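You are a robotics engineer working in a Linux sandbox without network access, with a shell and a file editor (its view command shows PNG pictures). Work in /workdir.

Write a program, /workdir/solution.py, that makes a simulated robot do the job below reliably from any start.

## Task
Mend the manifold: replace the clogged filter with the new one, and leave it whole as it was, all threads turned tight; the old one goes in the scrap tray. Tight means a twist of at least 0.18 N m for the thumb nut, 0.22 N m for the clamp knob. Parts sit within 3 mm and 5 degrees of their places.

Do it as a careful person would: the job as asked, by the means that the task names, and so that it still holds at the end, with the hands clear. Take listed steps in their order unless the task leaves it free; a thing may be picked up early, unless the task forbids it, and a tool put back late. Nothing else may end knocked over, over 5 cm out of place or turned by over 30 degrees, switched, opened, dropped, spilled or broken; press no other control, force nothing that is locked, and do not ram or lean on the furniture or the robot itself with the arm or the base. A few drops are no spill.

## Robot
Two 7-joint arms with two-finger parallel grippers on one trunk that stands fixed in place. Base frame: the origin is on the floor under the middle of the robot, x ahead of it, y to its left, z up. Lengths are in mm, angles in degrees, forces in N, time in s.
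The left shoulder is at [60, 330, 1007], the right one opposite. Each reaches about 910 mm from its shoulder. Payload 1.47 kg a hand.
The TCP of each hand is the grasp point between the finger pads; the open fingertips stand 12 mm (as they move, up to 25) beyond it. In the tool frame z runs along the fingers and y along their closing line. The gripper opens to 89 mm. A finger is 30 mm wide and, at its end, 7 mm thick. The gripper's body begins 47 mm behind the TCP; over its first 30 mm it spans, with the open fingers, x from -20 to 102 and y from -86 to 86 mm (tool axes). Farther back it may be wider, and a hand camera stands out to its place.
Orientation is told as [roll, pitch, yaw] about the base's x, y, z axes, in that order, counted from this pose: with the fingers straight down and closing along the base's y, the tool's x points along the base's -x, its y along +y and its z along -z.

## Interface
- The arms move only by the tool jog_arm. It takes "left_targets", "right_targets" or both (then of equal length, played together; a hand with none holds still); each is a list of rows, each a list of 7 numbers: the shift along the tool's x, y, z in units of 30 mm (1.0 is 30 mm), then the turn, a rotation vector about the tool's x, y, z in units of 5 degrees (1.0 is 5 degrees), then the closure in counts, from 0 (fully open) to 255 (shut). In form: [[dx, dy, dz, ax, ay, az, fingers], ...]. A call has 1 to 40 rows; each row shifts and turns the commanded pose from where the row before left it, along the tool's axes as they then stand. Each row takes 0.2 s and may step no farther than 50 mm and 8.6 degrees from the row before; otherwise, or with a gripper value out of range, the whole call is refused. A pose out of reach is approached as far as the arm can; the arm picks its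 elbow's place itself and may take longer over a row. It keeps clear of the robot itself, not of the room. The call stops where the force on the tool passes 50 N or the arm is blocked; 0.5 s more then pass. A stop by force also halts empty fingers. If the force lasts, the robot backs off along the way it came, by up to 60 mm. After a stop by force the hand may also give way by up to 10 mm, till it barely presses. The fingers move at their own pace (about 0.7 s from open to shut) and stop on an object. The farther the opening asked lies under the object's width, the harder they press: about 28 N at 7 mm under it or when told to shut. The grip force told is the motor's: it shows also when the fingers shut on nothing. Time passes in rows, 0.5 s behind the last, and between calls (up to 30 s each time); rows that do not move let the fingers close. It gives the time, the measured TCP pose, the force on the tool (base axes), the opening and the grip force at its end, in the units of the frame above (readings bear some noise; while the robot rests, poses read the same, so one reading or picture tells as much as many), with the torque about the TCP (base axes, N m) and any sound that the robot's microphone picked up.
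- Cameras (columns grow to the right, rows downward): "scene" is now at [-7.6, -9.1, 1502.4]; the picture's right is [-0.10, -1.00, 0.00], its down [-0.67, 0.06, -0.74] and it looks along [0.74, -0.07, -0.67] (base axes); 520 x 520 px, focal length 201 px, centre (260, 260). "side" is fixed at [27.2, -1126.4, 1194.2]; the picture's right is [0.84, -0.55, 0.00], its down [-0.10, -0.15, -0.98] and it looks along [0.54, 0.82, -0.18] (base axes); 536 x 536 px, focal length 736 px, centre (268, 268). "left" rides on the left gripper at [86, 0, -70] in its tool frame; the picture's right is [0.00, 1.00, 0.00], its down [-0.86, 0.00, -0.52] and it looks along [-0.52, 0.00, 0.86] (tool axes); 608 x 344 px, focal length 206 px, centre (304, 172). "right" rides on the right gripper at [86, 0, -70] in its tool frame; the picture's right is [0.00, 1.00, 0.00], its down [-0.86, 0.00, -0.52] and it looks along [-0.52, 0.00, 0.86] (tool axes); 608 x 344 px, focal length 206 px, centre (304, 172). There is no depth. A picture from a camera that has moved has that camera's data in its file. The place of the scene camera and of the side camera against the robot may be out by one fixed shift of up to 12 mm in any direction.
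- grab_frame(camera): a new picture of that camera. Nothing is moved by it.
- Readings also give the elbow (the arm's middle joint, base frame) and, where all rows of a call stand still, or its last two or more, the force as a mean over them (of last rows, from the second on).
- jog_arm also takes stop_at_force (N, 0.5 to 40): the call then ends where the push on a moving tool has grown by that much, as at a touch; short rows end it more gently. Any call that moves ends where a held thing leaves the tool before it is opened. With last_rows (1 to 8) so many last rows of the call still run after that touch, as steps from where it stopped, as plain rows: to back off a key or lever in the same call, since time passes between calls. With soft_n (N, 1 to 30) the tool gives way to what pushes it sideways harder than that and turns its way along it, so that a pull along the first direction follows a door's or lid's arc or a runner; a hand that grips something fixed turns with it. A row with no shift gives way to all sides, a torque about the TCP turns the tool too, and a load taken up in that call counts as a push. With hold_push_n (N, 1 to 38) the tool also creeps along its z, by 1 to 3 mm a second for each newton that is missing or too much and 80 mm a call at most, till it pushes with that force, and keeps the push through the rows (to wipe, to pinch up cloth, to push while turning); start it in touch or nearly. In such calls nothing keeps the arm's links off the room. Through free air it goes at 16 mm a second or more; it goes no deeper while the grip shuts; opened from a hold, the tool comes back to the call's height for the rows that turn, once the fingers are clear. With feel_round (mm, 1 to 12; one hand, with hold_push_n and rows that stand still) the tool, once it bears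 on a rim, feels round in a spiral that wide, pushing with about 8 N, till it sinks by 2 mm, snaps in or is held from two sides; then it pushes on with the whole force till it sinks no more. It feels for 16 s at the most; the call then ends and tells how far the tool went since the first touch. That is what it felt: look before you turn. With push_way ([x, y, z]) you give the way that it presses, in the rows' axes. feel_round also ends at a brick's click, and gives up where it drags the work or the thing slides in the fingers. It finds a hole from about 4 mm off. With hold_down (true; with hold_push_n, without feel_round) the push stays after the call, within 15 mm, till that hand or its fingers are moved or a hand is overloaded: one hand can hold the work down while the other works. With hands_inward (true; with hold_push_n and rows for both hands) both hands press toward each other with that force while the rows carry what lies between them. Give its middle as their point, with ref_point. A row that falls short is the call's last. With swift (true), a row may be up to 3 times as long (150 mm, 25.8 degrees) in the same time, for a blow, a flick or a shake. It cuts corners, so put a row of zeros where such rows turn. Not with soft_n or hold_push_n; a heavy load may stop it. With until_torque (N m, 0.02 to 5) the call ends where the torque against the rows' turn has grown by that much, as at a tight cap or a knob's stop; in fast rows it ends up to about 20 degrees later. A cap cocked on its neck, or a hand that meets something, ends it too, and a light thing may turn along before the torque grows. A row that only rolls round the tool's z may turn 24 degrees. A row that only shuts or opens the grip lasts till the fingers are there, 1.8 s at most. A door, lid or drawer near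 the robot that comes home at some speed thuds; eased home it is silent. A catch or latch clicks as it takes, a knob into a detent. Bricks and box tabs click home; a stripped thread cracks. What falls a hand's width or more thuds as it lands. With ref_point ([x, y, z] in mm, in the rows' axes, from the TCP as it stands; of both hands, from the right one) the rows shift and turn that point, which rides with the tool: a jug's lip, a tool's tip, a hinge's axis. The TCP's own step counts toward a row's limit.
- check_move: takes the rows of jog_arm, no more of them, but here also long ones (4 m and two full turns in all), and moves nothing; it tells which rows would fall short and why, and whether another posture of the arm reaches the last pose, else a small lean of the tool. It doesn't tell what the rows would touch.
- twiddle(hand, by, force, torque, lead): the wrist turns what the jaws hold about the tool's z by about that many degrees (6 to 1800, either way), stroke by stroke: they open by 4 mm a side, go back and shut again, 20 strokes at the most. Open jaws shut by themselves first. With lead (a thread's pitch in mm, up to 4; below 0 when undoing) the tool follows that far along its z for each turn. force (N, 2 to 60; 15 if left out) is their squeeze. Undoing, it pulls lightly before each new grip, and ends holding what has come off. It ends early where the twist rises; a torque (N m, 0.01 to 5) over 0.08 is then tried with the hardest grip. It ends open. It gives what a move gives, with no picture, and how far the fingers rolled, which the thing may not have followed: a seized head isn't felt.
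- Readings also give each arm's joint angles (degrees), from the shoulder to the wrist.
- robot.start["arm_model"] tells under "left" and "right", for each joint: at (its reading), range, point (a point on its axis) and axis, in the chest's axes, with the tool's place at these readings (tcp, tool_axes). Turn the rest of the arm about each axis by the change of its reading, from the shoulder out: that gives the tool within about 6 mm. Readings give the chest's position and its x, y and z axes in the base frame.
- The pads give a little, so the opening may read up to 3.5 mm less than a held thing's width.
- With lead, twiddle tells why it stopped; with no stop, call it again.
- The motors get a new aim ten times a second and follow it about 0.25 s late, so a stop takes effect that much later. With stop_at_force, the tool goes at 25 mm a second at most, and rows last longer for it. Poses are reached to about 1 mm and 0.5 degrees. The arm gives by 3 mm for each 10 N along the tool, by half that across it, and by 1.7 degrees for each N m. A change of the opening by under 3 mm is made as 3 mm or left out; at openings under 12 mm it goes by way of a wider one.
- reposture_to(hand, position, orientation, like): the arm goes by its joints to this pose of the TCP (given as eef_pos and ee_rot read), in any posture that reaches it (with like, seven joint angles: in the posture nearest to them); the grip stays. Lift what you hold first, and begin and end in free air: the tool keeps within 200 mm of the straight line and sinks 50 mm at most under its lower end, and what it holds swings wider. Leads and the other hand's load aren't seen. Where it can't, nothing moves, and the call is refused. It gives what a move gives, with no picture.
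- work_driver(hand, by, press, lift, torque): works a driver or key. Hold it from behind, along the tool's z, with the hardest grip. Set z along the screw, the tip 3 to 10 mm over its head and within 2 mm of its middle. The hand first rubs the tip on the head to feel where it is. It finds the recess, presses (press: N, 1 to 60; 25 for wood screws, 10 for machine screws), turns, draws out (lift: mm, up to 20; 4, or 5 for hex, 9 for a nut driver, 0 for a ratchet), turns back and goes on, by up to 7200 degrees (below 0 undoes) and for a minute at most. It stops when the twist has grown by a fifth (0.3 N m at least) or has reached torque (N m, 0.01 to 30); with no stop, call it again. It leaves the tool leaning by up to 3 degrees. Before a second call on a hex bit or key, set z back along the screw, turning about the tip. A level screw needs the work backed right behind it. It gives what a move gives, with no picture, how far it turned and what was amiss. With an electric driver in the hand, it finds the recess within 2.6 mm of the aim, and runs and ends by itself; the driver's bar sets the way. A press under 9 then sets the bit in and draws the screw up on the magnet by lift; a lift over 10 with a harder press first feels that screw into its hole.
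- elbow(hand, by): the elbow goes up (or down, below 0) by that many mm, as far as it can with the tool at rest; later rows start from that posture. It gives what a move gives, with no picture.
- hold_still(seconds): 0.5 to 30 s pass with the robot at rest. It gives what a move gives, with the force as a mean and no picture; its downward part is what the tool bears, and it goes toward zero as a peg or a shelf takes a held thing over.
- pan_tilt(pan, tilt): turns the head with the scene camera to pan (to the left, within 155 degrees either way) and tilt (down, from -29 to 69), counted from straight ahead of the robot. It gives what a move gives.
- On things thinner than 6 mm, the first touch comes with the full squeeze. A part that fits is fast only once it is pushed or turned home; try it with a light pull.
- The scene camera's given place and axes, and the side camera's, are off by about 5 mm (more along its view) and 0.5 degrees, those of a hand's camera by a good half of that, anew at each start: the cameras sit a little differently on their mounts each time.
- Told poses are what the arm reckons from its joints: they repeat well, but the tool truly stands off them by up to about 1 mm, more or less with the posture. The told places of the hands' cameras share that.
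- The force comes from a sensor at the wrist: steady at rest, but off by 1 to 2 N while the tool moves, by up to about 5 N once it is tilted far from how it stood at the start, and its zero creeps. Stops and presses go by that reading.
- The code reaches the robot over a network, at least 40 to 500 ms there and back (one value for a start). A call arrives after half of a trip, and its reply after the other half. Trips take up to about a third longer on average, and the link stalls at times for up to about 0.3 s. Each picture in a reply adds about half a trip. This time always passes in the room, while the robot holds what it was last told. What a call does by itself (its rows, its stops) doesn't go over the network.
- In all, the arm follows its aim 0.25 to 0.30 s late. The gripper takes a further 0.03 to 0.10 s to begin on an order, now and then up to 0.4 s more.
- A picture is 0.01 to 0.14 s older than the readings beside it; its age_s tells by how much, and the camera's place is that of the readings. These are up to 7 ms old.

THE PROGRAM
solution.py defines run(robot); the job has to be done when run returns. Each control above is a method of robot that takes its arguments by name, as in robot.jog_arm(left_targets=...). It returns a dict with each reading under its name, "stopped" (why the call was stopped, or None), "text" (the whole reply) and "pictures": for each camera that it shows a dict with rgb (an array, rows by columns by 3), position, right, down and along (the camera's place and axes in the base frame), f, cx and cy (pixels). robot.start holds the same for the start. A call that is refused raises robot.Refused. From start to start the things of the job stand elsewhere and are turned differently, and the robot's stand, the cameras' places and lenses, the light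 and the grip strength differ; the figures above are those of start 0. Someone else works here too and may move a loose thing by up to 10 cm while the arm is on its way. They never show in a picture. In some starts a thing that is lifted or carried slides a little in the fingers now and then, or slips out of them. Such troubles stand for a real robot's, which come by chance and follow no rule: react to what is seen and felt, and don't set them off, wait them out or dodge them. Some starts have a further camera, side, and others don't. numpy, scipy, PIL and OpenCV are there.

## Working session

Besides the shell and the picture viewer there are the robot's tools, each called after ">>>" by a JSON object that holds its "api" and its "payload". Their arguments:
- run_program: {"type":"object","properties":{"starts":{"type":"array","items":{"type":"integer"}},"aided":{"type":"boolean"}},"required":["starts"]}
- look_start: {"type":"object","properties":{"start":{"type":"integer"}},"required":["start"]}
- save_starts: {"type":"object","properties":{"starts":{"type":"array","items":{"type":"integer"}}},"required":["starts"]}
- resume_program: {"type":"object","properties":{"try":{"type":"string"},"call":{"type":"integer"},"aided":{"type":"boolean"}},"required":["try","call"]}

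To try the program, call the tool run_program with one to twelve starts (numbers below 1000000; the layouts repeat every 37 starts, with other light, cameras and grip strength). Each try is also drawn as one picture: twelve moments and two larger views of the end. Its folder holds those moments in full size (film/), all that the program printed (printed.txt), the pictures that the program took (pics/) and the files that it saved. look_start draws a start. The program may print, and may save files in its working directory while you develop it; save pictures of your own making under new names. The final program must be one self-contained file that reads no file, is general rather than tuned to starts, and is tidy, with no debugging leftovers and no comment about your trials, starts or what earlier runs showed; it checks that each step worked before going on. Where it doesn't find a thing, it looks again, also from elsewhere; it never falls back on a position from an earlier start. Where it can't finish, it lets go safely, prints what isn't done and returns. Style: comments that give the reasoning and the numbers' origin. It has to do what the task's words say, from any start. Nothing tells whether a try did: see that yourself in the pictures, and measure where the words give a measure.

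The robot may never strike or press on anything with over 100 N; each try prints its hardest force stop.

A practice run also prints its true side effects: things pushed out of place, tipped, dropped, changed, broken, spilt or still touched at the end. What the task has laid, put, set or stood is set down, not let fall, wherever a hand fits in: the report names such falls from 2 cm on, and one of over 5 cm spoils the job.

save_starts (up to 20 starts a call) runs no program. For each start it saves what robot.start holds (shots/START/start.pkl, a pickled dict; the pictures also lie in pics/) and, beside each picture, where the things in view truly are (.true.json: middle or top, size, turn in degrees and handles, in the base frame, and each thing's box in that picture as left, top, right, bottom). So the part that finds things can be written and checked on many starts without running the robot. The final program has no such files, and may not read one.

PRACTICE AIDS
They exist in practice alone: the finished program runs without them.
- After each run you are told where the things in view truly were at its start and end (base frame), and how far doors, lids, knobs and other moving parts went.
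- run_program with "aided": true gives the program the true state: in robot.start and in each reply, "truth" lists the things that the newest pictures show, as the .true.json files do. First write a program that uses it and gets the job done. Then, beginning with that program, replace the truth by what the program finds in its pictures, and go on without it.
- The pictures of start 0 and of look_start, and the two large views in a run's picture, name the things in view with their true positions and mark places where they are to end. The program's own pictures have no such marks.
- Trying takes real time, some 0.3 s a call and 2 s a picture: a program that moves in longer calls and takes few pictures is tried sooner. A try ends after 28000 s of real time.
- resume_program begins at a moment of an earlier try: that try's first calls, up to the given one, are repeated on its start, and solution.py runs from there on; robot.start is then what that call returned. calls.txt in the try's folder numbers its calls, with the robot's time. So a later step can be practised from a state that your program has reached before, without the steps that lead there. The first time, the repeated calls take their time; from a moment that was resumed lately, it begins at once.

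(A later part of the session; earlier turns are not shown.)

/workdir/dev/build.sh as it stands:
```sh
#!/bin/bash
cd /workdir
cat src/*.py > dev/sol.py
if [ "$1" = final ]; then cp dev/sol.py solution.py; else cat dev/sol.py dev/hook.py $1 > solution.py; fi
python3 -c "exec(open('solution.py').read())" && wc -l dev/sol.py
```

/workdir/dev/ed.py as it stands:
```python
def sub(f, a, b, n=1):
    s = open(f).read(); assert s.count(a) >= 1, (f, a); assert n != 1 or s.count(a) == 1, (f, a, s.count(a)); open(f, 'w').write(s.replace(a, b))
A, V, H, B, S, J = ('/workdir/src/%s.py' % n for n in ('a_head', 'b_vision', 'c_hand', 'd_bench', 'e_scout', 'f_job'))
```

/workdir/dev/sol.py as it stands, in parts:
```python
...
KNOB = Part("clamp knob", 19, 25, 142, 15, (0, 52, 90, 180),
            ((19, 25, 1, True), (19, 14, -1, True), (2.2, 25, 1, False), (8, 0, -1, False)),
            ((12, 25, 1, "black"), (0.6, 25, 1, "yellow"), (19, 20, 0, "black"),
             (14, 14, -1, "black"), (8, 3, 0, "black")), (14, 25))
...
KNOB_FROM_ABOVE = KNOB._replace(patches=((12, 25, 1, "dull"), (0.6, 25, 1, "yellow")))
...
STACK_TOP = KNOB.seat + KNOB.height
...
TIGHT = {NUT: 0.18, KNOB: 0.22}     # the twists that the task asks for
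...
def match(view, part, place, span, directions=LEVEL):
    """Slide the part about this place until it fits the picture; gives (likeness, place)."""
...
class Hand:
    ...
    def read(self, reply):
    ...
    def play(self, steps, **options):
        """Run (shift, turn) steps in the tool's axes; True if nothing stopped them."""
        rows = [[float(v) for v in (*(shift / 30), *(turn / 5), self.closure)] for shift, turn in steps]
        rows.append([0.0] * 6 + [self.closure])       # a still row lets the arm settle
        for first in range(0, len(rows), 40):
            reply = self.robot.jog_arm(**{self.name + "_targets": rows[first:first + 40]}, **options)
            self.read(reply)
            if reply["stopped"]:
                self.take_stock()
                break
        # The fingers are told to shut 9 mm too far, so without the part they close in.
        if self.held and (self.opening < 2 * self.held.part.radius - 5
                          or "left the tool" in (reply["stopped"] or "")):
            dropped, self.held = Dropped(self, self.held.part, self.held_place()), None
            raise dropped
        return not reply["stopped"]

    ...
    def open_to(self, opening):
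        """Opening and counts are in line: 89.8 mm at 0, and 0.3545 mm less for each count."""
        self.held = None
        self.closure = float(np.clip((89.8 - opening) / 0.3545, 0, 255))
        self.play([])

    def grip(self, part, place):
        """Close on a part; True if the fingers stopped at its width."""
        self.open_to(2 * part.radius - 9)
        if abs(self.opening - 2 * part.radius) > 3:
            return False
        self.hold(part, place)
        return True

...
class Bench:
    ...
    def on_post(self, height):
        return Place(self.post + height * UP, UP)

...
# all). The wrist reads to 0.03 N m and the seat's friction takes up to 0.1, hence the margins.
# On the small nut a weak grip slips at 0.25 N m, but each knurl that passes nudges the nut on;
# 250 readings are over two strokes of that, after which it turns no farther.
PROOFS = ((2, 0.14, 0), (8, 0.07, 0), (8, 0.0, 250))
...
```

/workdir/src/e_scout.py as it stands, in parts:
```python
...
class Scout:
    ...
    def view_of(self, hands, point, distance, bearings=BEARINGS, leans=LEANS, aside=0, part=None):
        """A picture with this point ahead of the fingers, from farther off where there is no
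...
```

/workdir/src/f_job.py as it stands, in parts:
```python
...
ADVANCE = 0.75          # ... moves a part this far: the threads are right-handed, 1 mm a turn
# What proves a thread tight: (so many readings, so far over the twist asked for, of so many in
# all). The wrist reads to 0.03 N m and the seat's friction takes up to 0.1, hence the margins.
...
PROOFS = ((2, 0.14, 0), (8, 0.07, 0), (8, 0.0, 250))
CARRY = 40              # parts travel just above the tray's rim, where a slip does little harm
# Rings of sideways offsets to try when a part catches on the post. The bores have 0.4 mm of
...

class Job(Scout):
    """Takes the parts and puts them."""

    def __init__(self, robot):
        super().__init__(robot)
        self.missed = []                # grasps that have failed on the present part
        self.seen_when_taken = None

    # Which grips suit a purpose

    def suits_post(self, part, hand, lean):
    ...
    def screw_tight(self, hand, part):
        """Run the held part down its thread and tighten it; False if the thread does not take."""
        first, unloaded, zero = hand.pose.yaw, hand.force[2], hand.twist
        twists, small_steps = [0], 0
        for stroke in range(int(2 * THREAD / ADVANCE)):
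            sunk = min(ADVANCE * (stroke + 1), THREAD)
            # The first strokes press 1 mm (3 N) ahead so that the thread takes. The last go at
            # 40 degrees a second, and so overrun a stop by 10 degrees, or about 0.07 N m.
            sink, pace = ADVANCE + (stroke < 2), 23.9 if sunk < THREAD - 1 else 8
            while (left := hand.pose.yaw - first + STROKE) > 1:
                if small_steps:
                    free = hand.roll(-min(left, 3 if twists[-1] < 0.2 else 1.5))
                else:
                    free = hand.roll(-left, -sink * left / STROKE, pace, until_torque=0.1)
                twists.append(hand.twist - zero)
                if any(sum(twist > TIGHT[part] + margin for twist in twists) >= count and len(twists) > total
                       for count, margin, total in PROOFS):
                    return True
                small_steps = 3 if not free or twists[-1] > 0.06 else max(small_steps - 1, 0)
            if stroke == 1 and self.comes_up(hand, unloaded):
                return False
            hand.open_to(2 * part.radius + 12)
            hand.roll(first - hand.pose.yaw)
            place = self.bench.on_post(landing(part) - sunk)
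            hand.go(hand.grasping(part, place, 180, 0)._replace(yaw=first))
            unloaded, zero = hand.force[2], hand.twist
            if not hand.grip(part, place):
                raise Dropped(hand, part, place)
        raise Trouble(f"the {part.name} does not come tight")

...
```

```bash
cd /workdir && grep -c "grip(.*thumb nut.* g 19\." runs/0{65,77,78}*/trace.txt | grep -v ":0"; grep "grip(.*thumb nut" $(grep -l "grip(.*thumb nut.* g 19\." runs/0{65,77,78}*/trace.txt) | sed 's/.*trace.txt://; s/,(.*= / /' | cut -c1-150 | head -30; sed -n 128,136p src/e_scout.py
TT="{'clamp knob':[579.5,-190.5,752.5],'fiber washer':[579.5,89.5,742],'filter bowl':[579.5,-340.5,787],'thumb nut':[729.5,-370.5,745.5],'clogged filter':[663,285,774],'new filter':[640,-50,818],'end disc':[640,-50,851]}" python3 dev/mkresume.py 078_start1025 9
```

```text
runs/078_start1028/trace.txt:8
  276.3 #153    grip(right,thumb nut True err [0.18 0.20 -0.16] z 879.9 yaw -295 F [1.60 -0.10 -0.10] M 0.020 w 25.9 g 21.4 J [27, 46, -11, 64, 8, 70,
  286.5 #158    grip(right,thumb nut True err [0.18 0.20 0.49] z 881.3 yaw -295 F [0.20 0.00 -0.40] M 0.010 w 25.2 g 19.8 J [27, 46, -12, 64, 9, 69, 1
  298.0 #163    grip(right,thumb nut True err [-0.12 0.20 0.94] z 882.5 yaw -295 F [0.00 0.00 -0.20] M 0.020 w 25.2 g 19.7 J [27, 45, -12, 65, 9, 69, 
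  308.9 #168    grip(right,thumb nut True err [0.08 -0.10 0.29] z 882.6 yaw -295 F [0.30 0.10 -0.20] M 0.010 w 25.2 g 19.4 J [28, 46, -13, 64, 10, 70,
  319.6 #173    grip(right,thumb nut True err [0.18 0.20 0.94] z 884.0 yaw -295 F [0.30 0.10 -0.10] M 0.000 w 25.2 g 19.4 J [26, 46, -11, 63, 8, 70, 1
  330.6 #178    grip(right,thumb nut True err [0.18 -0.10 0.29] z 884.1 yaw -295 F [0.30 0.10 -0.10] M 0.010 w 25.2 g 19.6 J [27, 46, -12, 64, 9, 70, 
  341.3 #183    grip(right,thumb nut True err [-0.12 -0.40 1.24] z 885.8 yaw -295 F [-0.30 -0.50 -0.10] M 0.000 w 25.2 g 19.3 J [27, 45, -12, 64, 9, 7
  354.4 #190    grip(right,thumb nut True err [-0.12 -0.50 0.69] z 886.0 yaw -295 F [0.00 0.20 -0.20] M 0.000 w 25.2 g 19.3 J [28, 45, -13, 64, 9, 70,
  367.8 #197    grip(right,thumb nut True err [-0.12 -0.20 0.94] z 887.0 yaw -295 F [0.10 0.30 -0.20] M 0.020 w 25.2 g 19.3 J [26, 45, -11, 64, 8, 70,
  659.8 #352   grip(right,thumb nut True err [0.72 0.33 0.24] z 766.3 yaw -193 F [0.00 0.00 0.10] M 0.030 w 25.9 g 22.7 J [-10, 61, -4, 56, 4, 62, -1]
  696.8 #369     grip(right,thumb nut True err [0.38 -0.10 0.39] z 885.7 yaw -25 F [0.40 0.50 0.40] M 0.010 w 25.9 g 22.6 J [3, 48, 28, 63, -22, 72, -
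  712.0 #376     grip(right,thumb nut True err [0.38 0.00 0.64] z 885.2 yaw -25 F [0.70 0.80 0.10] M 0.030 w 25.9 g 22.2 J [3, 48, 28, 63, -22, 72, -1
  722.8 #381     grip(right,thumb nut True err [-0.02 0.00 -0.61] z 883.2 yaw -25 F [-0.20 -0.80 0.10] M 0.030 w 25.9 g 21.7 J [3, 48, 28, 63, -22, 72
  733.8 #386     grip(right,thumb nut True err [-0.42 0.20 -0.66] z 882.4 yaw -25 F [-0.20 0.20 -0.10] M 0.020 w 25.9 g 22.1 J [3, 48, 28, 64, -21, 72
  744.9 #391     grip(right,thumb nut True err [0.08 0.00 -0.51] z 881.8 yaw -25 F [1.10 1.50 -0.10] M 0.030 w 25.9 g 22.5 J [3, 48, 28, 63, -22, 72, 
  755.6 #396     grip(right,thumb nut True err [0.18 -0.10 -0.26] z 881.3 yaw -25 F [0.20 0.00 0.10] M 0.010 w 25.9 g 22.6 J [3, 48, 28, 64, -22, 72, 
  773.7 #401     grip(right,thumb nut True err [0.78 -0.40 0.59] z 881.4 yaw -25 F [-0.50 -1.10 0.80] M 0.010 w 25.9 g 22.4 J [3, 48, 28, 63, -21, 72,
  810.2 #425     grip(right,thumb nut True err [-0.42 0.40 0.54] z 880.6 yaw -25 F [0.90 1.60 -0.10] M 0.010 w 25.9 g 22.1 J [3, 48, 28, 64, -22, 72, 
                bench.post = x[:3] - STACK_TOP * UP
            return True

        for distance, bearing, leans, aside in plan:
            for turn in (0, -15, 15):
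                view = self.view_of([hand], bench.on_post(STACK_TOP).foot, distance, [bearing + turn], leans, aside)
                likeness, place = match(view, KNOB_FROM_ABOVE, bench.on_post(KNOB.seat), 25) if view else (0, None)
                if likeness > SURE:
                    sights.append((view, view.project(place.foot + KNOB.height * UP)))
1597 dev/sol.py
call 318   622.5 #318 > bring(thumb nut,fn,fn)
```

```bash
cd /workdir && cp solution.py /tmp/resume1025.py && cat > solution.py <<'E'
def run(robot):
    print(robot.start["right_opening"], robot.start["right_finger_force"])
    for c in (205, 215, 230, 255, 205, 150, 255, 150, 205):
        r = robot.jog_arm(right_targets=[[0]*6+[c]]*3)
        print(c, r["right_opening"], r["right_finger_force"])
E
```

```text
(no output)
```

>>> {"api": "resume_program", "payload": {"try": "078_start1028", "call": 158}}

```text
start 1028: the program ran to its end; ended at 300 s after 9 calls; force stops 0; side effects: mf nut is still touched; picture: runs/079_start1028/film.png
truly, at the start (base frame, mm): bowl seal middle [690.0, -100.0, 782.0], turned -90.0 degrees; new filter middle [603.0, -185.0, 770.0], turned -63.0 degrees; filter bowl middle [690.0, -100.0, 831.0], turned -90.0 degrees; fiber washer middle [690.0, -100.0, 880.0], turned -90.0 degrees; clamp knob middle [690.0, -100.0, 894.0], turned -90.0 degrees; scrap top [707.0, 246.0, 744.0], turned -81.0 degrees
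truly, at the end (base frame, mm): bowl seal middle [690.0, -100.0, 782.0], turned -90.0 degrees; new filter middle [603.0, -185.0, 770.0], turned -63.0 degrees; end disc middle [690.0, -100.0, 851.0], turned -90.0 degrees; filter bowl middle [630.0, -391.0, 787.0], turned -86.0 degrees; fiber washer middle [631.0, 41.0, 742.0], turned -92.0 degrees; thumb nut middle [690.0, -100.0, 860.0], turned 170.0 degrees; clamp knob middle [680.0, -250.0, 752.0], turned 167.0 degrees; clogged filter middle [690.0, -100.0, 818.0], turned -90.0 degrees; scrap top [707.0, 246.0, 744.0], turned -81.0 degrees; leaflet middle [914.0, -142.0, 873.0], turned -85.0 degrees; scrap tray middle [707.0, 246.0, 755.0], turned -81.0 degrees
25.2 19.5
205 25.2 20.0
215 25.2 27.1
230 25.2 27.5
255 25.2 27.2
205 25.2 17.5
150 36.4 0.1
255 25.2 27.5
150 36.4 0.0
205 25.2 19.9
```

```bash
cd /workdir && python3 - <<'E'
import re,glob,collections
for f in sorted(glob.glob('runs/07[78]*/trace.txt'))+sorted(glob.glob('runs/065*/trace.txt')):
    d=collections.defaultdict(list)
    for l in open(f):
        m=re.search(r'grip\((\w+),([a-z ]+),.*= True.* w ([\d.]+) g ([\d.]+)',l)
        if m: d[m[1][0]+':'+m[2].split()[-1]].append((float(m[3]),float(m[4])))
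    print(f.split('/')[1][-4:],' '.join(f"{k} {min(g for w,g in v):.0f}-{max(g for w,g in v):.0f}" for k,v in d.items()))
E
cat solution.py
```

```text
1012 l:knob 22-28 l:washer 27-28 l:bowl 24-24 l:nut 27-28 l:disc 27-28 l:filter 23-23
1013 l:knob 21-28 l:washer 28-28 l:bowl 24-24 l:nut 24-28 l:disc 25-28 l:filter 27-28
1014 l:knob 27-28 l:washer 27-28 l:bowl 23-24 l:nut 22-28 l:disc 27-28 l:filter 23-28 r:filter 27-27
1015 r:knob 22-28 r:washer 25-25 r:bowl 24-28 r:nut 22-27 r:disc 22-27 r:filter 24-27
1016 l:knob 22-28 l:washer 28-28 l:bowl 24-24 l:nut 27-28 l:disc 27-28 l:filter 22-28
1017 r:knob 27-28 r:washer 27-28 r:bowl 23-24 r:nut 27-28 r:disc 27-27 r:filter 23-28 l:filter 22-22
1018 r:knob 21-25 r:washer 22-28 r:bowl 22-23 r:nut 22-28 r:disc 22-28 r:filter 22-24
1019 r:knob 26-28 r:washer 27-28 r:bowl 23-24 r:nut 22-28 r:disc 28-28 r:filter 27-28
1020 r:knob 22-25 r:washer 23-25 r:bowl 24-28 r:nut 22-28 r:disc 22-25 r:filter 24-25
1021 r:knob 23-28 r:washer 28-28 r:bowl 23-23 r:nut 22-28 r:disc 27-28 r:filter 27-28
1022 r:knob 27-28 r:washer 27-27 r:bowl 24-24 r:nut 27-28 r:disc 28-28 r:filter 24-27 l:filter 27-27
1023 r:knob 22-28 r:washer 27-28 r:bowl 24-24 r:nut 22-28 r:disc 28-28 r:filter 23-27 l:filter 28-28
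1024 r:knob 23-28 r:washer 27-28 r:bowl 23-25 r:nut 22-28 r:disc 22-27 r:filter 28-28
1025 r:knob 21-23 r:washer 21-22 r:bowl 23-23 r:nut 21-23 r:disc 22-23 r:filter 22-24
1026 l:knob 22-22 l:washer 22-22 l:bowl 23-24 l:nut 21-22 l:disc 25-25 l:filter 23-24 r:filter 22-22
1027 l:knob 27-28 l:washer 27-27 l:bowl 23-24 l:nut 27-28 l:disc 28-28 l:filter 24-28
1028 r:knob 21-22 r:washer 22-22 r:bowl 22-24 r:nut 19-23 r:disc 21-22 r:filter 22-24 l:filter 21-21
1029 r:knob 22-28 r:washer 27-28 r:bowl 23-24 r:nut 27-28 r:disc 27-27 r:filter 27-28 l:filter 28-28
1030 r:knob 27-28 r:washer 28-28 r:bowl 23-24 r:nut 22-28 r:disc 27-27 r:filter 27-28
1031 r:knob 21-23 r:washer 22-22 r:bowl 24-25 r:nut 22-25 r:disc 22-25 r:filter 22-24
1032 r:knob 22-28 r:washer 27-28 r:bowl 24-24 r:nut 27-29 r:disc 27-28 r:filter 23-27
1033 r:knob 27-28 r:washer 28-28 r:bowl 23-24 r:nut 22-28 r:disc 27-28 r:filter 22-23 l:filter 28-28
1034 r:knob 20-28 r:washer 24-28 r:bowl 23-24 r:nut 22-27 r:disc 24-27 r:filter 23-27
1035 r:knob 22-28 r:washer 27-28 r:bowl 24-24 r:nut 22-28 r:disc 27-28 r:filter 27-27 l:filter 23-23
1000 r:knob 22-25 r:washer 22-23 r:bowl 23-23 r:nut 21-28 r:disc 22-22 r:filter 22-27
1001 r:knob 27-28 r:washer 28-28 r:bowl 24-24 r:nut 22-28 r:disc 27-28 r:filter 27-28
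1002 r:knob 27-28 r:washer 27-28 r:bowl 24-28 r:nut 22-28 r:disc 28-28 r:filter 28-28
1003 r:knob 22-28 r:washer 28-28 r:bowl 23-24 r:nut 27-28 r:disc 28-28 r:filter 23-27 l:filter 27-27
1004 l:knob 22-28 l:washer 27-28 l:bowl 24-28 l:nut 27-28 l:disc 23-27 l:filter 23-27
1005 r:knob 27-28 r:washer 28-28 r:bowl 23-24 r:nut 27-28 r:disc 27-28 r:filter 22-28
1006 r:knob 22-28 r:washer 27-28 r:bowl 24-28 r:nut 22-28 r:disc 28-28 r:filter 23-27
1007 r:knob 27-28 r:washer 27-28 r:bowl 24-25 r:nut 22-28 r:disc 27-28 r:filter 27-27
1008 l:knob 25-28 l:washer 27-28 l:bowl 24-24 l:nut 27-28 l:disc 27-27 l:filter 23-27 r:filter 27-27
1009 r:knob 22-28 r:washer 27-28 r:bowl 24-24 r:nut 22-28 r:disc 28-28 r:filter 27-28 l:filter 22-22
1010 l:knob 27-28 l:washer 27-27 l:bowl 23-24 l:nut 27-28 l:disc 28-28 l:filter 28-28
1011 r:knob 22-28 r:washer 27-28 r:bowl 23-24 r:nut 22-28 r:disc 23-27 r:filter 28-28
def run(robot):
    print(robot.start["right_opening"], robot.start["right_finger_force"])
    for c in (205, 215, 230, 255, 205, 150, 255, 150, 205):
        r = robot.jog_arm(right_targets=[[0]*6+[c]]*3)
        print(c, r["right_opening"], r["right_finger_force"])
```

>>> {"api": "resume_program", "payload": {"try": "078_start1025", "call": 394}}

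```text
start 1025: the program ran to its end; ended at 803 s after 9 calls; force stops 0; side effects: mf nut is still touched; picture: runs/080_start1025/film.png
truly, at the start (base frame, mm): bowl seal middle [640.0, -50.0, 782.0], turned -90.0 degrees; new filter middle [725.0, -222.0, 770.0], turned -161.0 degrees; filter bowl middle [640.0, -50.0, 831.0], turned -90.0 degrees; fiber washer middle [640.0, -50.0, 880.0], turned -90.0 degrees; clamp knob middle [640.0, -50.0, 894.0], turned -90.0 degrees; scrap top [660.0, 283.0, 744.0], turned -67.0 degrees
truly, at the end (base frame, mm): bowl seal middle [640.0, -50.0, 782.0], turned -90.0 degrees; new filter middle [640.0, -50.0, 818.0], turned 169.0 degrees; end disc middle [640.0, -50.0, 851.0], turned -62.0 degrees; filter bowl middle [580.0, -340.0, 787.0], turned -87.0 degrees; fiber washer middle [580.0, 90.0, 742.0], turned -92.0 degrees; thumb nut middle [640.0, -50.0, 859.0], turned -46.0 degrees; clamp knob middle [580.0, -189.0, 752.0], turned 171.0 degrees; clogged filter middle [663.0, 285.0, 774.0], turned -85.0 degrees; scrap top [660.0, 283.0, 744.0], turned -67.0 degrees; leaflet middle [926.0, -77.0, 873.0], turned -110.0 degrees; scrap tray middle [660.0, 283.0, 755.0], turned -67.0 degrees
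25.9 22.2
205 25.9 22.0
215 25.9 27.2
230 25.9 27.7
255 25.9 28.0
205 25.9 27.4
150 36.7 0.2
255 25.9 28.2
150 36.7 0.1
205 25.9 22.6
```

```bash
cd /workdir && python3 - <<'E'
exec(open('/workdir/dev/ed.py').read())
sub(H, "        self.open_to(2 * part.radius - 9)\n", """        # The squeeze is full from 12 mm under the width on. 12.5 mm still clears the 10 mm post.
        self.open_to(max(2 * part.radius - 13, 12.5))
""")
sub(H, "# The fingers are told to shut 9 mm too far, so without the part they close in.", "# The fingers are told to shut well under the part's width, so without it they close in.")
sub(J, "# On the small nut a weak grip slips at 0.25 N m, but each knurl that passes nudges the nut on;\n# 250 readings are over two strokes of that, after which it turns no farther.",
       "# On the small nut the fingers slip at about 0.3 N m, but each knurl that passes nudges it on;\n# 250 readings are over two strokes of that, after which it turns no farther.")
sub(S, """                view = self.view_of([hand], bench.on_post(STACK_TOP).foot, distance, [bearing + turn], leans, aside)
                likeness, place = match(view, KNOB_FROM_ABOVE, bench.on_post(KNOB.seat), 25) if view else (0, None)
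""", """                top, seat = bench.on_post(STACK_TOP).foot, bench.on_post(KNOB.seat)
                view = self.view_of([hand], top, distance, [bearing + turn], leans, aside)
                likeness, place = match(view, KNOB_FROM_ABOVE, seat, 25) if view else (0, None)
""")
E
sed -n 105,150p src/e_scout.py
TT="{'clamp knob':[579.5,-190.5,752.5],'fiber washer':[579.5,89.5,742],'filter bowl':[579.5,-340.5,787],'thumb nut':[729.5,-370.5,745.5],'clogged filter':[663,285,774],'new filter':[640,-50,818],'end disc':[640,-50,851]}" TO=10 python3 dev/mkresume.py 078_start1025 9
```

```text
        hand.open_to(62)
        # (distance, bearing, leans, aside): the views off to the sides show the camera's
        # error along its axis; those round the upright tool show the rest.
        plan = [(110, 180, (25, 35, 45), 0), (60, 180, (15, 35, 45), -45), (60, 180, (15, 35, 45), 45)]
        plan += [(32, bearing, (0,), 0) for bearing in (300, 180, 60) if is_main]
        guess, doubt = bench.on_post(STACK_TOP).foot, np.full(3, 10.0 if is_main else 1.0)
        sights = []

        def misfit(x):
            misses = []
            for view, pixel in sights:
                view.mount(x[3:])
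                misses += list((view.project(x[:3]) - pixel) / 0.25)
            # The mount is told to about 2 mm (5 along the view) and 0.3 degrees.
            return [*misses, *((x[:3] - guess) / doubt), *(x[3:] / [2, 2, 5, 0.3, 0.3, 0.3])]

        def solve():
            """Adopt the best fit, unless something misses by over six times its scatter."""
            x = least_squares(misfit, np.append(guess, hand.camera_error)).x
            if np.abs(misfit(x)).max() > 6:
                return False
            hand.camera_error = x[3:]
            if is_main:
                bench.post = x[:3] - STACK_TOP * UP
            return True

        for distance, bearing, leans, aside in plan:
            for turn in (0, -15, 15):
                top, seat = bench.on_post(STACK_TOP).foot, bench.on_post(KNOB.seat)
                view = self.view_of([hand], top, distance, [bearing + turn], leans, aside)
                likeness, place = match(view, KNOB_FROM_ABOVE, seat, 25) if view else (0, None)
                if likeness > SURE:
                    sights.append((view, view.project(place.foot + KNOB.height * UP)))
                    if solve():
                        break
                    sights.pop()
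        if not is_main:
            return
        if len(sights) < len(plan) - 1:
            raise Trouble("could not measure where the post stands")

        # Pictures give the height to a millimetre or two; the washer needs better, so feel it.
        hand.open_to(14)
        above = hand.aimed(bench.on_post(STACK_TOP).foot, fingertip(14) + 7, 60, 0)
        hand.go(above)
        if hand.go(raised(above, -14), pace=0.7, touch=3):
1599 dev/sol.py
call 318   622.5 #318 > bring(thumb nut,fn,fn)
```

>>> {"api": "resume_program", "payload": {"try": "078_start1025", "call": 318}}

```text
start 1025: the program ran to its end; ended at 920 s after 182 calls; force stops 0; side effects: none; picture: runs/081_start1025/film.png
truly, at the start (base frame, mm): bowl seal middle [640.0, -50.0, 782.0], turned -90.0 degrees; new filter middle [725.0, -222.0, 770.0], turned -161.0 degrees; filter bowl middle [640.0, -50.0, 831.0], turned -90.0 degrees; fiber washer middle [640.0, -50.0, 880.0], turned -90.0 degrees; clamp knob middle [640.0, -50.0, 894.0], turned -90.0 degrees; scrap top [660.0, 283.0, 744.0], turned -67.0 degrees
truly, at the end (base frame, mm): bowl seal middle [640.0, -50.0, 782.0], turned -90.0 degrees; new filter middle [640.0, -50.0, 818.0], turned 151.0 degrees; filter bowl middle [580.0, -340.0, 787.0], turned -87.0 degrees; fiber washer middle [580.0, 90.0, 742.0], turned -92.0 degrees; thumb nut middle [640.0, -50.0, 859.0], turned -132.0 degrees; clamp knob middle [580.0, -189.0, 752.0], turned 171.0 degrees; clogged filter middle [663.0, 285.0, 774.0], turned -85.0 degrees; scrap top [660.0, 283.0, 744.0], turned -67.0 degrees; scrap tray middle [660.0, 283.0, 755.0], turned -67.0 degrees
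t 919.7 calls 498 views 8 cpu 4
```

```bash
cd /workdir && cat > dev/twl.py <<'E'
import re,sys,glob
for f in sorted(sum((glob.glob(f'/workdir/runs/{a}*/trace.txt') for a in sys.argv[1:]),[])):
    L=open(f).read().split('\n')
    for j in [i for i,l in enumerate(L) if '> screw_tight' in l and 'thumb' in l]:
        k=next(i for i in range(j,len(L)) if '< screw_tight' in L[i] or '! screw_tight' in L[i])
        print(f.split('/')[-2]); line=[]
        for l in L[j:k]:
            if 'grip(' in l: print(' '.join(line),'| grip',re.search(r' M (\S+) w (\S+) g (\S+)',l).groups()); line=[]
            elif re.search(r'roll\(\w+,-',l): line.append(f"{float(re.search(r' M (-?[0-9.]+)',l)[1])*100:.0f}")
        print(' '.join(line))
E
python3 dev/twl.py 081
```

```text
081_start1025
2 | grip ('0.010', '25.9', '27.6')
3 | grip ('0.000', '25.9', '27.8')
-3 | grip ('0.010', '25.9', '27.9')
0 | grip ('-0.010', '25.9', '27.6')
-1 | grip ('0.000', '25.9', '27.6')
3 | grip ('0.010', '25.9', '27.9')
-4 | grip ('0.000', '25.9', '27.5')
-6 4 6 6 -8 6 5 | grip ('0.010', '25.9', '27.7')
6 -9 12 5 9 10 8 10 8 8 7 10 5 5 10 11 10 13 13 13 21 11 15 24 13 14 18 15 14 16 13 11 14 9 8 15 16 27 23 28 19 26 24 18 18 12 12 5 8 2 14 18 24 24 16 17 16 16 18 15 12 10 11 16 23 18 16 27 12 20 24 20 17 13 16 8 11 17 23 25 25 30 23 30 21 16 22 20 15 17 11 9 9 15 29 20 30
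```

```bash
cd /workdir && python3 - <<'E'
exec(open('/workdir/dev/ed.py').read())
s=open('/workdir/src/f_job.py').read()
a=s.index("# What proves a thread tight"); b=s.index("CARRY = 40")
open('/workdir/src/f_job.py','w').write(s[:a]+s[b:])
sub(J, '''

class Job(Scout):''', '''

def proved_tight(part, twists):
    """Whether these readings of the wrist show the twist that is asked for.

    The wrist reads to 0.03 N m and the seat's friction takes up to 0.1, hence the margin. On
    the small nut the fingers may slip short of that, at about 0.3 N m, but each knurl that
    passes nudges it on. 250 readings are two strokes of this, after which it is at its end."""
    over = np.array(twists) - TIGHT[part]
    return np.sum(over > 0.14) >= 2 or (len(over) > 250 and np.sum(over > 0) >= 8)


class Job(Scout):''')
sub(J, '''                if any(sum(twist > TIGHT[part] + margin for twist in twists) >= count and len(twists) > total
                       for count, margin, total in PROOFS):''', '''                if proved_tight(part, twists):''')
E
dev/build.sh; sed -n 1,30p src/f_job.py
```

```text
1603 dev/sol.py


# ---------------------------------------------------------------------------------------
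# The job

STROKE = 270            # one stroke of the wrist ...
ADVANCE = 0.75          # ... moves a part this far: the threads are right-handed, 1 mm a turn
CARRY = 40              # parts travel just above the tray's rim, where a slip does little harm
# Rings of sideways offsets to try when a part catches on the post. The bores have 0.4 mm of
# play and the post's ends are chamfered, so rings 0.8 mm apart leave no gaps.
SEARCH = [[np.zeros(3)]] * 2 + [[0.8 * n * heading(angle) for angle in np.arange(0, 360, 60 / n)]
                                for n in (1, 2, 3)]


def proved_tight(part, twists):
    """Whether these readings of the wrist show the twist that is asked for.

    The wrist reads to 0.03 N m and the seat's friction takes up to 0.1, hence the margin. On
    the small nut the fingers may slip short of that, at about 0.3 N m, but each knurl that
    passes nudges it on. 250 readings are two strokes of this, after which it is at its end."""
    over = np.array(twists) - TIGHT[part]
    return np.sum(over > 0.14) >= 2 or (len(over) > 250 and np.sum(over > 0) >= 8)


class Job(Scout):
    """Takes the parts and puts them."""

    def __init__(self, robot):
        super().__init__(robot)
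        self.missed = []                # grasps that have failed on the present part
```

>>> {"api": "run_program", "payload": {"starts": [1036,1037,1038,1039,1040,1041,1042,1043,1044,1045,1046,1047]}}

```text
start 1036: the program ran to its end; ended at 1036 s after 627 calls; force stops 0; side effects: none; picture: runs/082_start1036/film.png
truly, at the start (base frame, mm): bowl seal middle [690.0, -100.0, 782.0], turned -90.0 degrees; new filter middle [576.0, -181.0, 770.0], turned -146.0 degrees; filter bowl middle [690.0, -100.0, 831.0], turned -90.0 degrees; fiber washer middle [690.0, -100.0, 880.0], turned -90.0 degrees; clamp knob middle [690.0, -100.0, 894.0], turned -90.0 degrees; scrap top [745.0, 180.0, 744.0], turned -55.0 degrees
truly, at the end (base frame, mm): bowl seal middle [690.0, -100.0, 782.0], turned -90.0 degrees; new filter middle [690.0, -100.0, 818.0], turned -176.0 degrees; filter bowl middle [690.0, -100.0, 831.0], turned -60.0 degrees; fiber washer middle [690.0, -100.0, 880.0], turned -105.0 degrees; clamp knob middle [690.0, -100.0, 894.0], turned -71.0 degrees; clogged filter middle [747.0, 184.0, 774.0], turned -87.0 degrees; scrap top [745.0, 180.0, 744.0], turned -55.0 degrees
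t 1036.2 calls 627 views 79 cpu 25

start 1037: the program ran to its end; ended at 1124 s after 582 calls; force stops 0; side effects: none; picture: runs/082_start1037/film.png
truly, at the start (base frame, mm): bowl seal middle [640.0, -100.0, 782.0], turned -90.0 degrees; new filter middle [605.0, -438.0, 770.0], turned -176.0 degrees; filter bowl middle [640.0, -100.0, 831.0], turned -90.0 degrees; fiber washer middle [640.0, -100.0, 880.0], turned -90.0 degrees; clamp knob middle [640.0, -100.0, 894.0], turned -90.0 degrees; scrap top [649.0, 105.0, 744.0], turned -72.0 degrees; scrap tray middle [649.0, 105.0, 755.0], turned -72.0 degrees
truly, at the end (base frame, mm): bowl seal middle [640.0, -100.0, 782.0], turned -90.0 degrees; new filter middle [640.0, -100.0, 818.0], turned -144.0 degrees; filter bowl middle [640.0, -100.0, 831.0], turned -60.0 degrees; fiber washer middle [640.0, -100.0, 880.0], turned -75.0 degrees; clamp knob middle [640.0, -100.0, 894.0], turned -76.0 degrees; clogged filter middle [649.0, 105.0, 774.0], turned -90.0 degrees; scrap top [649.0, 105.0, 744.0], turned -72.0 degrees
t 1124.2 calls 582 views 77 cpu 26

start 1038: the program ran to its end; ended at 1107 s after 566 calls; force stops 0; side effects: none; picture: runs/082_start1038/film.png
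truly, at the start (base frame, mm): bowl seal middle [690.0, -150.0, 782.0], turned -90.0 degrees; new filter middle [716.0, -310.0, 770.0], turned 57.0 degrees; filter bowl middle [690.0, -150.0, 831.0], turned -90.0 degrees; fiber washer middle [690.0, -150.0, 880.0], turned -90.0 degrees; clamp knob middle [690.0, -150.0, 894.0], turned -90.0 degrees; scrap top [648.0, 67.0, 744.0], turned -94.0 degrees; scrap tray middle [648.0, 67.0, 755.0], turned -94.0 degrees
truly, at the end (base frame, mm): bowl seal middle [690.0, -150.0, 782.0], turned -90.0 degrees; new filter middle [690.0, -149.0, 818.0], turned 71.0 degrees; filter bowl middle [690.0, -150.0, 831.0], turned -56.0 degrees; fiber washer middle [690.0, -150.0, 880.0], turned -60.0 degrees; clamp knob middle [690.0, -150.0, 894.0], turned -75.0 degrees; clogged filter middle [646.0, 68.0, 774.0], turned -86.0 degrees; scrap top [648.0, 67.0, 744.0], turned -94.0 degrees
t 1107.0 calls 566 views 79 cpu 25

start 1039: the program ran to its end; ended at 1124 s after 535 calls; force stops 0; side effects: none; picture: runs/082_start1039/film.png
truly, at the start (base frame, mm): bowl seal middle [640.0, -150.0, 782.0], turned -90.0 degrees; new filter middle [698.0, -468.0, 770.0], turned -109.0 degrees; filter bowl middle [640.0, -150.0, 831.0], turned -90.0 degrees; fiber washer middle [640.0, -150.0, 880.0], turned -90.0 degrees; clamp knob middle [640.0, -150.0, 894.0], turned -90.0 degrees; scrap top [610.0, 210.0, 744.0], turned -53.0 degrees
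truly, at the end (base frame, mm): bowl seal middle [640.0, -150.0, 782.0], turned -90.0 degrees; new filter middle [641.0, -150.0, 818.0], turned -95.0 degrees; filter bowl middle [640.0, -150.0, 831.0], turned -105.0 degrees; fiber washer middle [640.0, -150.0, 880.0], turned -71.0 degrees; clamp knob middle [640.0, -150.0, 894.0], turned -67.0 degrees; clogged filter middle [611.0, 210.0, 774.0], turned -92.0 degrees; scrap top [610.0, 210.0, 744.0], turned -53.0 degrees; scrap tray middle [610.0, 210.0, 755.0], turned -53.0 degrees
t 1124.1 calls 535 views 79 cpu 26

start 1040: the program ran to its end; ended at 1172 s after 668 calls; force stops 0; side effects: none; picture: runs/082_start1040/film.png
truly, at the start (base frame, mm): bowl seal middle [640.0, -100.0, 782.0], turned -90.0 degrees; new filter middle [671.0, -242.0, 770.0], turned -87.0 degrees; filter bowl middle [640.0, -100.0, 831.0], turned -90.0 degrees; fiber washer middle [640.0, -100.0, 880.0], turned -90.0 degrees; clamp knob middle [640.0, -100.0, 894.0], turned -90.0 degrees; scrap top [690.0, 248.0, 744.0], turned -100.0 degrees
truly, at the end (base frame, mm): bowl seal middle [640.0, -100.0, 782.0], turned -90.0 degrees; new filter middle [640.0, -100.0, 818.0], turned -75.0 degrees; filter bowl middle [640.0, -100.0, 831.0], turned 33.0 degrees; fiber washer middle [640.0, -100.0, 880.0], turned -106.0 degrees; clamp knob middle [640.0, -100.0, 894.0], turned -75.0 degrees; clogged filter middle [691.0, 251.0, 774.0], turned -84.0 degrees; scrap top [690.0, 248.0, 744.0], turned -100.0 degrees; scrap tray middle [690.0, 248.0, 755.0], turned -100.0 degrees
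Note: the end disc slipped from the fingers.
Note: the filter bowl slipped from the fingers.
t 1172.0 calls 668 views 106 cpu 57

start 1041: the program ran to its end; ended at 985 s after 557 calls; force stops 0; side effects: none; picture: runs/082_start1041/film.png
truly, at the start (base frame, mm): bowl seal middle [640.0, 50.0, 782.0], turned -90.0 degrees; new filter middle [715.0, -45.0, 770.0], turned -71.0 degrees; filter bowl middle [640.0, 50.0, 831.0], turned -90.0 degrees; fiber washer middle [640.0, 50.0, 880.0], turned -90.0 degrees; clamp knob middle [640.0, 50.0, 894.0], turned -90.0 degrees; scrap top [661.0, 418.0, 744.0], turned -74.0 degrees
truly, at the end (base frame, mm): bowl seal middle [640.0, 50.0, 782.0], turned -90.0 degrees; new filter middle [639.0, 50.0, 818.0], turned -68.0 degrees; filter bowl middle [640.0, 50.0, 831.0], turned -105.0 degrees; fiber washer middle [640.0, 50.0, 880.0], turned -75.0 degrees; clamp knob middle [640.0, 50.0, 894.0], turned -93.0 degrees; clogged filter middle [666.0, 414.0, 774.0], turned -86.0 degrees; scrap top [661.0, 418.0, 744.0], turned -74.0 degrees; scrap tray middle [661.0, 418.0, 755.0], turned -74.0 degrees
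t 984.7 calls 557 views 78 cpu 26

start 1042: the program ran to its end; ended at 1152 s after 557 calls; force stops 0; side effects: none; picture: runs/082_start1042/film.png
truly, at the start (base frame, mm): bowl seal middle [640.0, -50.0, 782.0], turned -90.0 degrees; new filter middle [533.0, -172.0, 770.0], turned 113.0 degrees; filter bowl middle [640.0, -50.0, 831.0], turned -90.0 degrees; fiber washer middle [640.0, -50.0, 880.0], turned -90.0 degrees; clamp knob middle [640.0, -50.0, 894.0], turned -90.0 degrees; scrap top [710.0, 157.0, 744.0], turned -93.0 degrees
truly, at the end (base frame, mm): bowl seal middle [640.0, -50.0, 782.0], turned -90.0 degrees; new filter middle [641.0, -50.0, 818.0], turned 120.0 degrees; filter bowl middle [640.0, -49.0, 831.0], turned -60.0 degrees; fiber washer middle [640.0, -50.0, 880.0], turned -76.0 degrees; clamp knob middle [640.0, -50.0, 894.0], turned -71.0 degrees; clogged filter middle [707.0, 154.0, 774.0], turned -94.0 degrees; scrap top [710.0, 157.0, 744.0], turned -93.0 degrees
t 1151.3 calls 557 views 78 cpu 25

start 1043: the program ran to its end; ended at 1009 s after 549 calls; force stops 0; side effects: none; picture: runs/082_start1043/film.png
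truly, at the start (base frame, mm): bowl seal middle [690.0, -100.0, 782.0], turned -90.0 degrees; new filter middle [624.0, -394.0, 770.0], turned -122.0 degrees; filter bowl middle [690.0, -100.0, 831.0], turned -90.0 degrees; fiber washer middle [690.0, -100.0, 880.0], turned -90.0 degrees; clamp knob middle [690.0, -100.0, 894.0], turned -90.0 degrees; scrap top [744.0, 129.0, 744.0], turned -87.0 degrees
truly, at the end (base frame, mm): bowl seal middle [690.0, -100.0, 782.0], turned -90.0 degrees; new filter middle [690.0, -100.0, 818.0], turned -96.0 degrees; filter bowl middle [690.0, -99.0, 831.0], turned -105.0 degrees; fiber washer middle [690.0, -100.0, 880.0], turned -75.0 degrees; clamp knob middle [690.0, -100.0, 894.0], turned -71.0 degrees; clogged filter middle [748.0, 127.0, 774.0], turned -91.0 degrees; scrap top [744.0, 129.0, 744.0], turned -87.0 degrees
t 1008.5 calls 549 views 79 cpu 25

start 1044: the program ran to its end; ended at 1196 s after 607 calls; force stops 0; side effects: none; picture: runs/082_start1044/film.png
truly, at the start (base frame, mm): bowl seal middle [640.0, -150.0, 782.0], turned -90.0 degrees; new filter middle [646.0, -265.0, 770.0], turned -131.0 degrees; filter bowl middle [640.0, -150.0, 831.0], turned -90.0 degrees; fiber washer middle [640.0, -150.0, 880.0], turned -90.0 degrees; clamp knob middle [640.0, -150.0, 894.0], turned -90.0 degrees; scrap top [629.0, 182.0, 744.0], turned -79.0 degrees; scrap tray middle [629.0, 182.0, 755.0], turned -79.0 degrees
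truly, at the end (base frame, mm): bowl seal middle [640.0, -150.0, 782.0], turned -90.0 degrees; new filter middle [640.0, -149.0, 818.0], turned -120.0 degrees; end disc middle [640.0, -150.0, 851.0], turned 149.0 degrees; filter bowl middle [640.0, -149.0, 831.0], turned -75.0 degrees; fiber washer middle [640.0, -150.0, 880.0], turned -90.0 degrees; thumb nut middle [640.0, -150.0, 859.0], turned -33.0 degrees; clamp knob middle [640.0, -150.0, 894.0], turned -86.0 degrees; clogged filter middle [627.0, 180.0, 774.0], turned -93.0 degrees; scrap top [629.0, 182.0, 744.0], turned -79.0 degrees; scrap tray middle [629.0, 182.0, 755.0], turned -79.0 degrees
Note: the end disc slipped from the fingers.
t 1195.9 calls 607 views 88 cpu 38

start 1045: the program ran to its end; ended at 1007 s after 566 calls; force stops 0; side effects: none; picture: runs/082_start1045/film.png
truly, at the start (base frame, mm): bowl seal middle [640.0, 50.0, 782.0], turned -90.0 degrees; new filter middle [709.0, -322.0, 770.0], turned 132.0 degrees; filter bowl middle [640.0, 50.0, 831.0], turned -90.0 degrees; fiber washer middle [640.0, 50.0, 880.0], turned -90.0 degrees; clamp knob middle [640.0, 50.0, 894.0], turned -90.0 degrees; scrap top [572.0, 346.0, 744.0], turned -100.0 degrees
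truly, at the end (base frame, mm): bowl seal middle [640.0, 50.0, 782.0], turned -90.0 degrees; new filter middle [641.0, 49.0, 818.0], turned 155.0 degrees; filter bowl middle [640.0, 50.0, 831.0], turned -75.0 degrees; fiber washer middle [640.0, 50.0, 880.0], turned -105.0 degrees; clamp knob middle [640.0, 50.0, 894.0], turned -93.0 degrees; clogged filter middle [570.0, 350.0, 774.0], turned -92.0 degrees; scrap top [572.0, 346.0, 744.0], turned -100.0 degrees; scrap tray middle [572.0, 346.0, 755.0], turned -100.0 degrees
t 1007.2 calls 566 views 85 cpu 27

start 1046: the program ran to its end; ended at 1072 s after 530 calls; force stops 0; side effects: none; picture: runs/082_start1046/film.png
truly, at the start (base frame, mm): bowl seal middle [690.0, -50.0, 782.0], turned -90.0 degrees; new filter middle [772.0, -372.0, 770.0], turned -169.0 degrees; filter bowl middle [690.0, -50.0, 831.0], turned -90.0 degrees; fiber washer middle [690.0, -50.0, 880.0], turned -90.0 degrees; clamp knob middle [690.0, -50.0, 894.0], turned -90.0 degrees; scrap top [734.0, 286.0, 744.0], turned -116.0 degrees
truly, at the end (base frame, mm): bowl seal middle [690.0, -50.0, 782.0], turned -90.0 degrees; filter core middle [690.0, -50.0, 818.0], turned -90.0 degrees; new filter middle [772.0, -372.0, 770.0], turned -169.0 degrees; end disc middle [740.0, -280.0, 743.0], turned -94.0 degrees; filter bowl middle [641.0, 163.0, 787.0], turned -123.0 degrees; fiber washer middle [721.0, -200.0, 742.0], turned -88.0 degrees; thumb nut middle [661.0, -280.0, 745.0], turned 155.0 degrees; clamp knob middle [640.0, -200.0, 752.0], turned 168.0 degrees; clogged filter middle [780.0, -140.0, 770.0], turned -78.0 degrees; scrap top [734.0, 286.0, 744.0], turned -116.0 degrees; scrap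 tray middle [734.0, 286.0, 755.0], turned -116.0 degrees
Note: the filter bowl slipped from the fingers.
Stopped: could not handle the clogged filter.
Not done: put the clogged filter in the scrap tray; fit the new filter; fit the end disc; fit the thumb nut; fit the filter bowl; fit the fiber washer; fit the clamp knob.
t 1071.3 calls 530 views 119 cpu 71

start 1047: the program ran to its end; ended at 1172 s after 580 calls; force stops 0; side effects: none; picture: runs/082_start1047/film.png
truly, at the start (base frame, mm): bowl seal middle [640.0, 50.0, 782.0], turned -90.0 degrees; new filter middle [574.0, -52.0, 770.0], turned 37.0 degrees; filter bowl middle [640.0, 50.0, 831.0], turned -90.0 degrees; fiber washer middle [640.0, 50.0, 880.0], turned -90.0 degrees; clamp knob middle [640.0, 50.0, 894.0], turned -90.0 degrees; scrap top [608.0, 254.0, 744.0], turned -109.0 degrees; scrap tray middle [608.0, 254.0, 755.0], turned -109.0 degrees
truly, at the end (base frame, mm): bowl seal middle [640.0, 50.0, 782.0], turned -90.0 degrees; new filter middle [640.0, 50.0, 818.0], turned 49.0 degrees; filter bowl middle [641.0, 50.0, 831.0], turned -120.0 degrees; fiber washer middle [640.0, 50.0, 880.0], turned -105.0 degrees; clamp knob middle [640.0, 50.0, 894.0], turned -89.0 degrees; clogged filter middle [607.0, 253.0, 774.0], turned -96.0 degrees; scrap top [608.0, 254.0, 744.0], turned -109.0 degrees; scrap tray middle [608.0, 254.0, 755.0], turned -109.0 degrees
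t 1172.1 calls 580 views 78 cpu 26
```

```bash
cd /workdir && python3 dev/verify.py 082; grep -n "> bring\|< survey\|Dropped\|Mishap\|SOUND\|< locate\|best_grasp =\|free_spot =\|put_in_tray\|< park" runs/082_start1046/trace.txt | cut -c1-210
```

```text
082_start1036 thumb max 0.33 last 0.33 n 115 z 141.4 | clamp max 0.41 last 0.41 n 30 z 176.2 | sounds [] locates 0 mishaps 0
082_start1037 thumb max 0.36 last 0.34 n 65 z 140.5 | clamp max 0.44 last 0.38 n 36 z 176.0 | sounds [] locates 0 mishaps 0
082_start1038 thumb max 0.37 last 0.34 n 43 z 140.7 | clamp max 0.39 last 0.39 n 33 z 176.2 | sounds [] locates 0 mishaps 0
082_start1039 thumb max 0.35 last 0.35 n 26 z 141.3 | clamp max 0.39 last 0.39 n 31 z 176.6 | sounds [] locates 0 mishaps 0
082_start1040 thumb max 0.35 last 0.34 n 41 z 141.1 | clamp max 0.38 last 0.38 n 35 z 175.7 | sounds [] locates 3 mishaps 0
082_start1041 thumb max 0.34 last 0.34 n 27 z 141.0 | clamp max 0.48 last 0.48 n 39 z 175.5 | sounds [] locates 0 mishaps 0
082_start1042 thumb max 0.38 last 0.35 n 45 z 141.4 | clamp max 0.40 last 0.40 n 33 z 176.5 | sounds [] locates 0 mishaps 0
082_start1043 thumb max 0.36 last 0.33 n 30 z 141.4 | clamp max 0.44 last 0.44 n 35 z 175.8 | sounds [] locates 0 mishaps 0
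082_start1044 thumb max 0.38 last 0.35 n 63 z 141.1 | clamp max 0.40 last 0.40 n 30 z 176.4 | sounds ['heard: thud'] locates 1 mishaps 0
082_start1045 thumb max 0.35 last 0.35 n 25 z 141.3 | clamp max 0.45 last 0.45 n 35 z 175.8 | sounds [] locates 0 mishaps 0
082_start1046  | sounds ['heard: thud'] locates 1 mishaps 0
082_start1047 thumb max 0.39 last 0.37 n 51 z 140.8 | clamp max 0.47 last 0.45 n 36 z 175.8 | sounds [] locates 0 mishaps 0
57:   80.4 #42  < survey = None post [689.82 -50.10 739.92] tray [736.31 288.54 743.92] leaflet ([979.52 -17.00 0.00],[0.99 0.11 0.00]) edge ([537.58 61.00 0.00],[1.00 -0.00 0.00])
58:   80.4 #42  > bring(clamp knob,fn,None)
125:  203.0 #98    < free_spot = ([639.82 -200.10 739.92],([639.39 -199.83 775.00],-32.36,0.00)) 
141:  220.1 #107  < park = True 
142:  220.1 #107 > bring(fiber washer,fn,None)
162:  238.9 #117   < free_spot = ([719.82 -200.10 739.92],([719.60 -200.21 765.80],-153.85,0.00)) 
181:  257.0 #127  < park = True 
182:  257.0 #127 > bring(filter bowl,fn,None)
202:  279.5 #137   < free_spot = ([639.82 99.90 739.92],([638.91 99.54 824.30],-158.44,10.00)) 
206:  284.1 #139       SOUND heard: thud
207:  284.1 #139    ! go(right,([638.01 99.14 994.30],-156.03,10),pace=35) Dropped the filter bowl slipped from the fingers
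208:  284.1 #139   ! carry(right,([638.91 99.54 864.30],-158.44,10.00)) Dropped the filter bowl slipped from the fingers
209:  284.1 #139  ! park(right,fn) Dropped the filter bowl slipped from the fingers
244:  335.4 #154  < locate = None loose middle [605.04 178.52 765.42] axis [-0.40 0.92 0.00]
247:  335.4 #154   < best_grasp = (left,300,-20) 
264:  362.2 #162   < free_spot = ([639.82 169.90 739.92],([639.83 171.67 823.88],269.59,62.00)) 
279:  377.1 #169  < park = True 
280:  377.1 #169 > bring(thumb nut,fn,None)
346:  505.0 #225   < free_spot = ([659.82 -280.10 739.92],([659.64 -279.95 767.70],-40.23,0.00)) 
363:  524.0 #235  < park = True 
364:  524.0 #235 > bring(end disc,fn,None)
384:  545.1 #245   < free_spot = ([739.82 -280.10 739.92],([739.96 -280.05 764.50],-160.79,0.00)) 
401:  564.2 #255  < park = True 
402:  564.2 #255 > bring(clogged filter,fn,fn)
422:  587.9 #265   < free_spot = ([779.82 -140.10 739.92],([776.80 -141.83 804.59],-150.21,10.00)) 
439:  607.4 #275  < park = True 
451:  610.1 #277   < best_grasp = (right,180,10) 
495:  635.8 #291   < free_spot = ([779.82 -140.10 739.92],([777.40 -140.74 805.30],-165.21,10.00)) 
509:  649.1 #298  < park = True 
521:  651.8 #300   < best_grasp = (right,180,10) 
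565:  677.2 #314   < free_spot = ([779.82 -140.10 739.92],([777.83 -140.62 804.90],-165.21,10.00)) 
579:  690.9 #321  < park = True 
591:  693.5 #323   < best_grasp = (right,180,10) 
635:  718.6 #337   < free_spot = ([779.82 -140.10 739.92],([777.45 -140.73 804.50],-165.21,10.00)) 
649:  732.4 #344  < park = True 
661:  734.9 #346   < best_grasp = (right,180,10) 
705:  760.6 #360   < free_spot = ([779.82 -140.10 739.92],([777.42 -140.73 804.60],-165.21,10.00)) 
719:  774.0 #367  < park = True 
731:  776.6 #369   < best_grasp = (right,180,10) 
775:  801.9 #383   < free_spot = ([779.82 -140.10 739.92],([777.12 -140.81 804.80],-165.21,10.00)) 
789:  815.5 #390  < park = True 
801:  818.0 #392   < best_grasp = (right,180,10) 
845:  843.9 #406   < free_spot = ([779.82 -140.10 739.92],([777.24 -140.78 804.70],-165.21,10.00)) 
859:  857.4 #413  < park = True 
871:  860.0 #415   < best_grasp = (right,180,10) 
915:  885.6 #429   < free_spot = ([779.82 -140.10 739.92],([777.50 -140.71 804.60],-165.21,10.00)) 
929:  899.0 #436  < park = True 
941:  901.6 #438   < best_grasp = (right,180,10) 
985:  927.0 #452   < free_spot = ([779.82 -140.10 739.92],([777.44 -140.73 804.70],-165.21,10.00)) 
999:  940.9 #459  < park = True 
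1011:  943.4 #461   < best_grasp = (right,180,10) 
1055:  968.6 #475   < free_spot = ([779.82 -140.10 739.92],([777.23 -140.78 803.90],-165.21,10.00)) 
1069:  981.9 #482  < park = True 
1081:  984.5 #484   < best_grasp = (right,180,10) 
1125: 1009.7 #498   < free_spot = ([779.82 -140.10 739.92],([777.64 -140.68 804.60],-165.21,10.00)) 
1139: 1023.4 #505  < park = True 
1151: 1025.9 #507   < best_grasp = (right,180,10) 
1194: 1051.5 #521   < free_spot = ([779.82 -140.10 739.92],([777.60 -140.69 804.40],-165.21,10.00)) 
1208: 1065.1 #528  < park = True 
```

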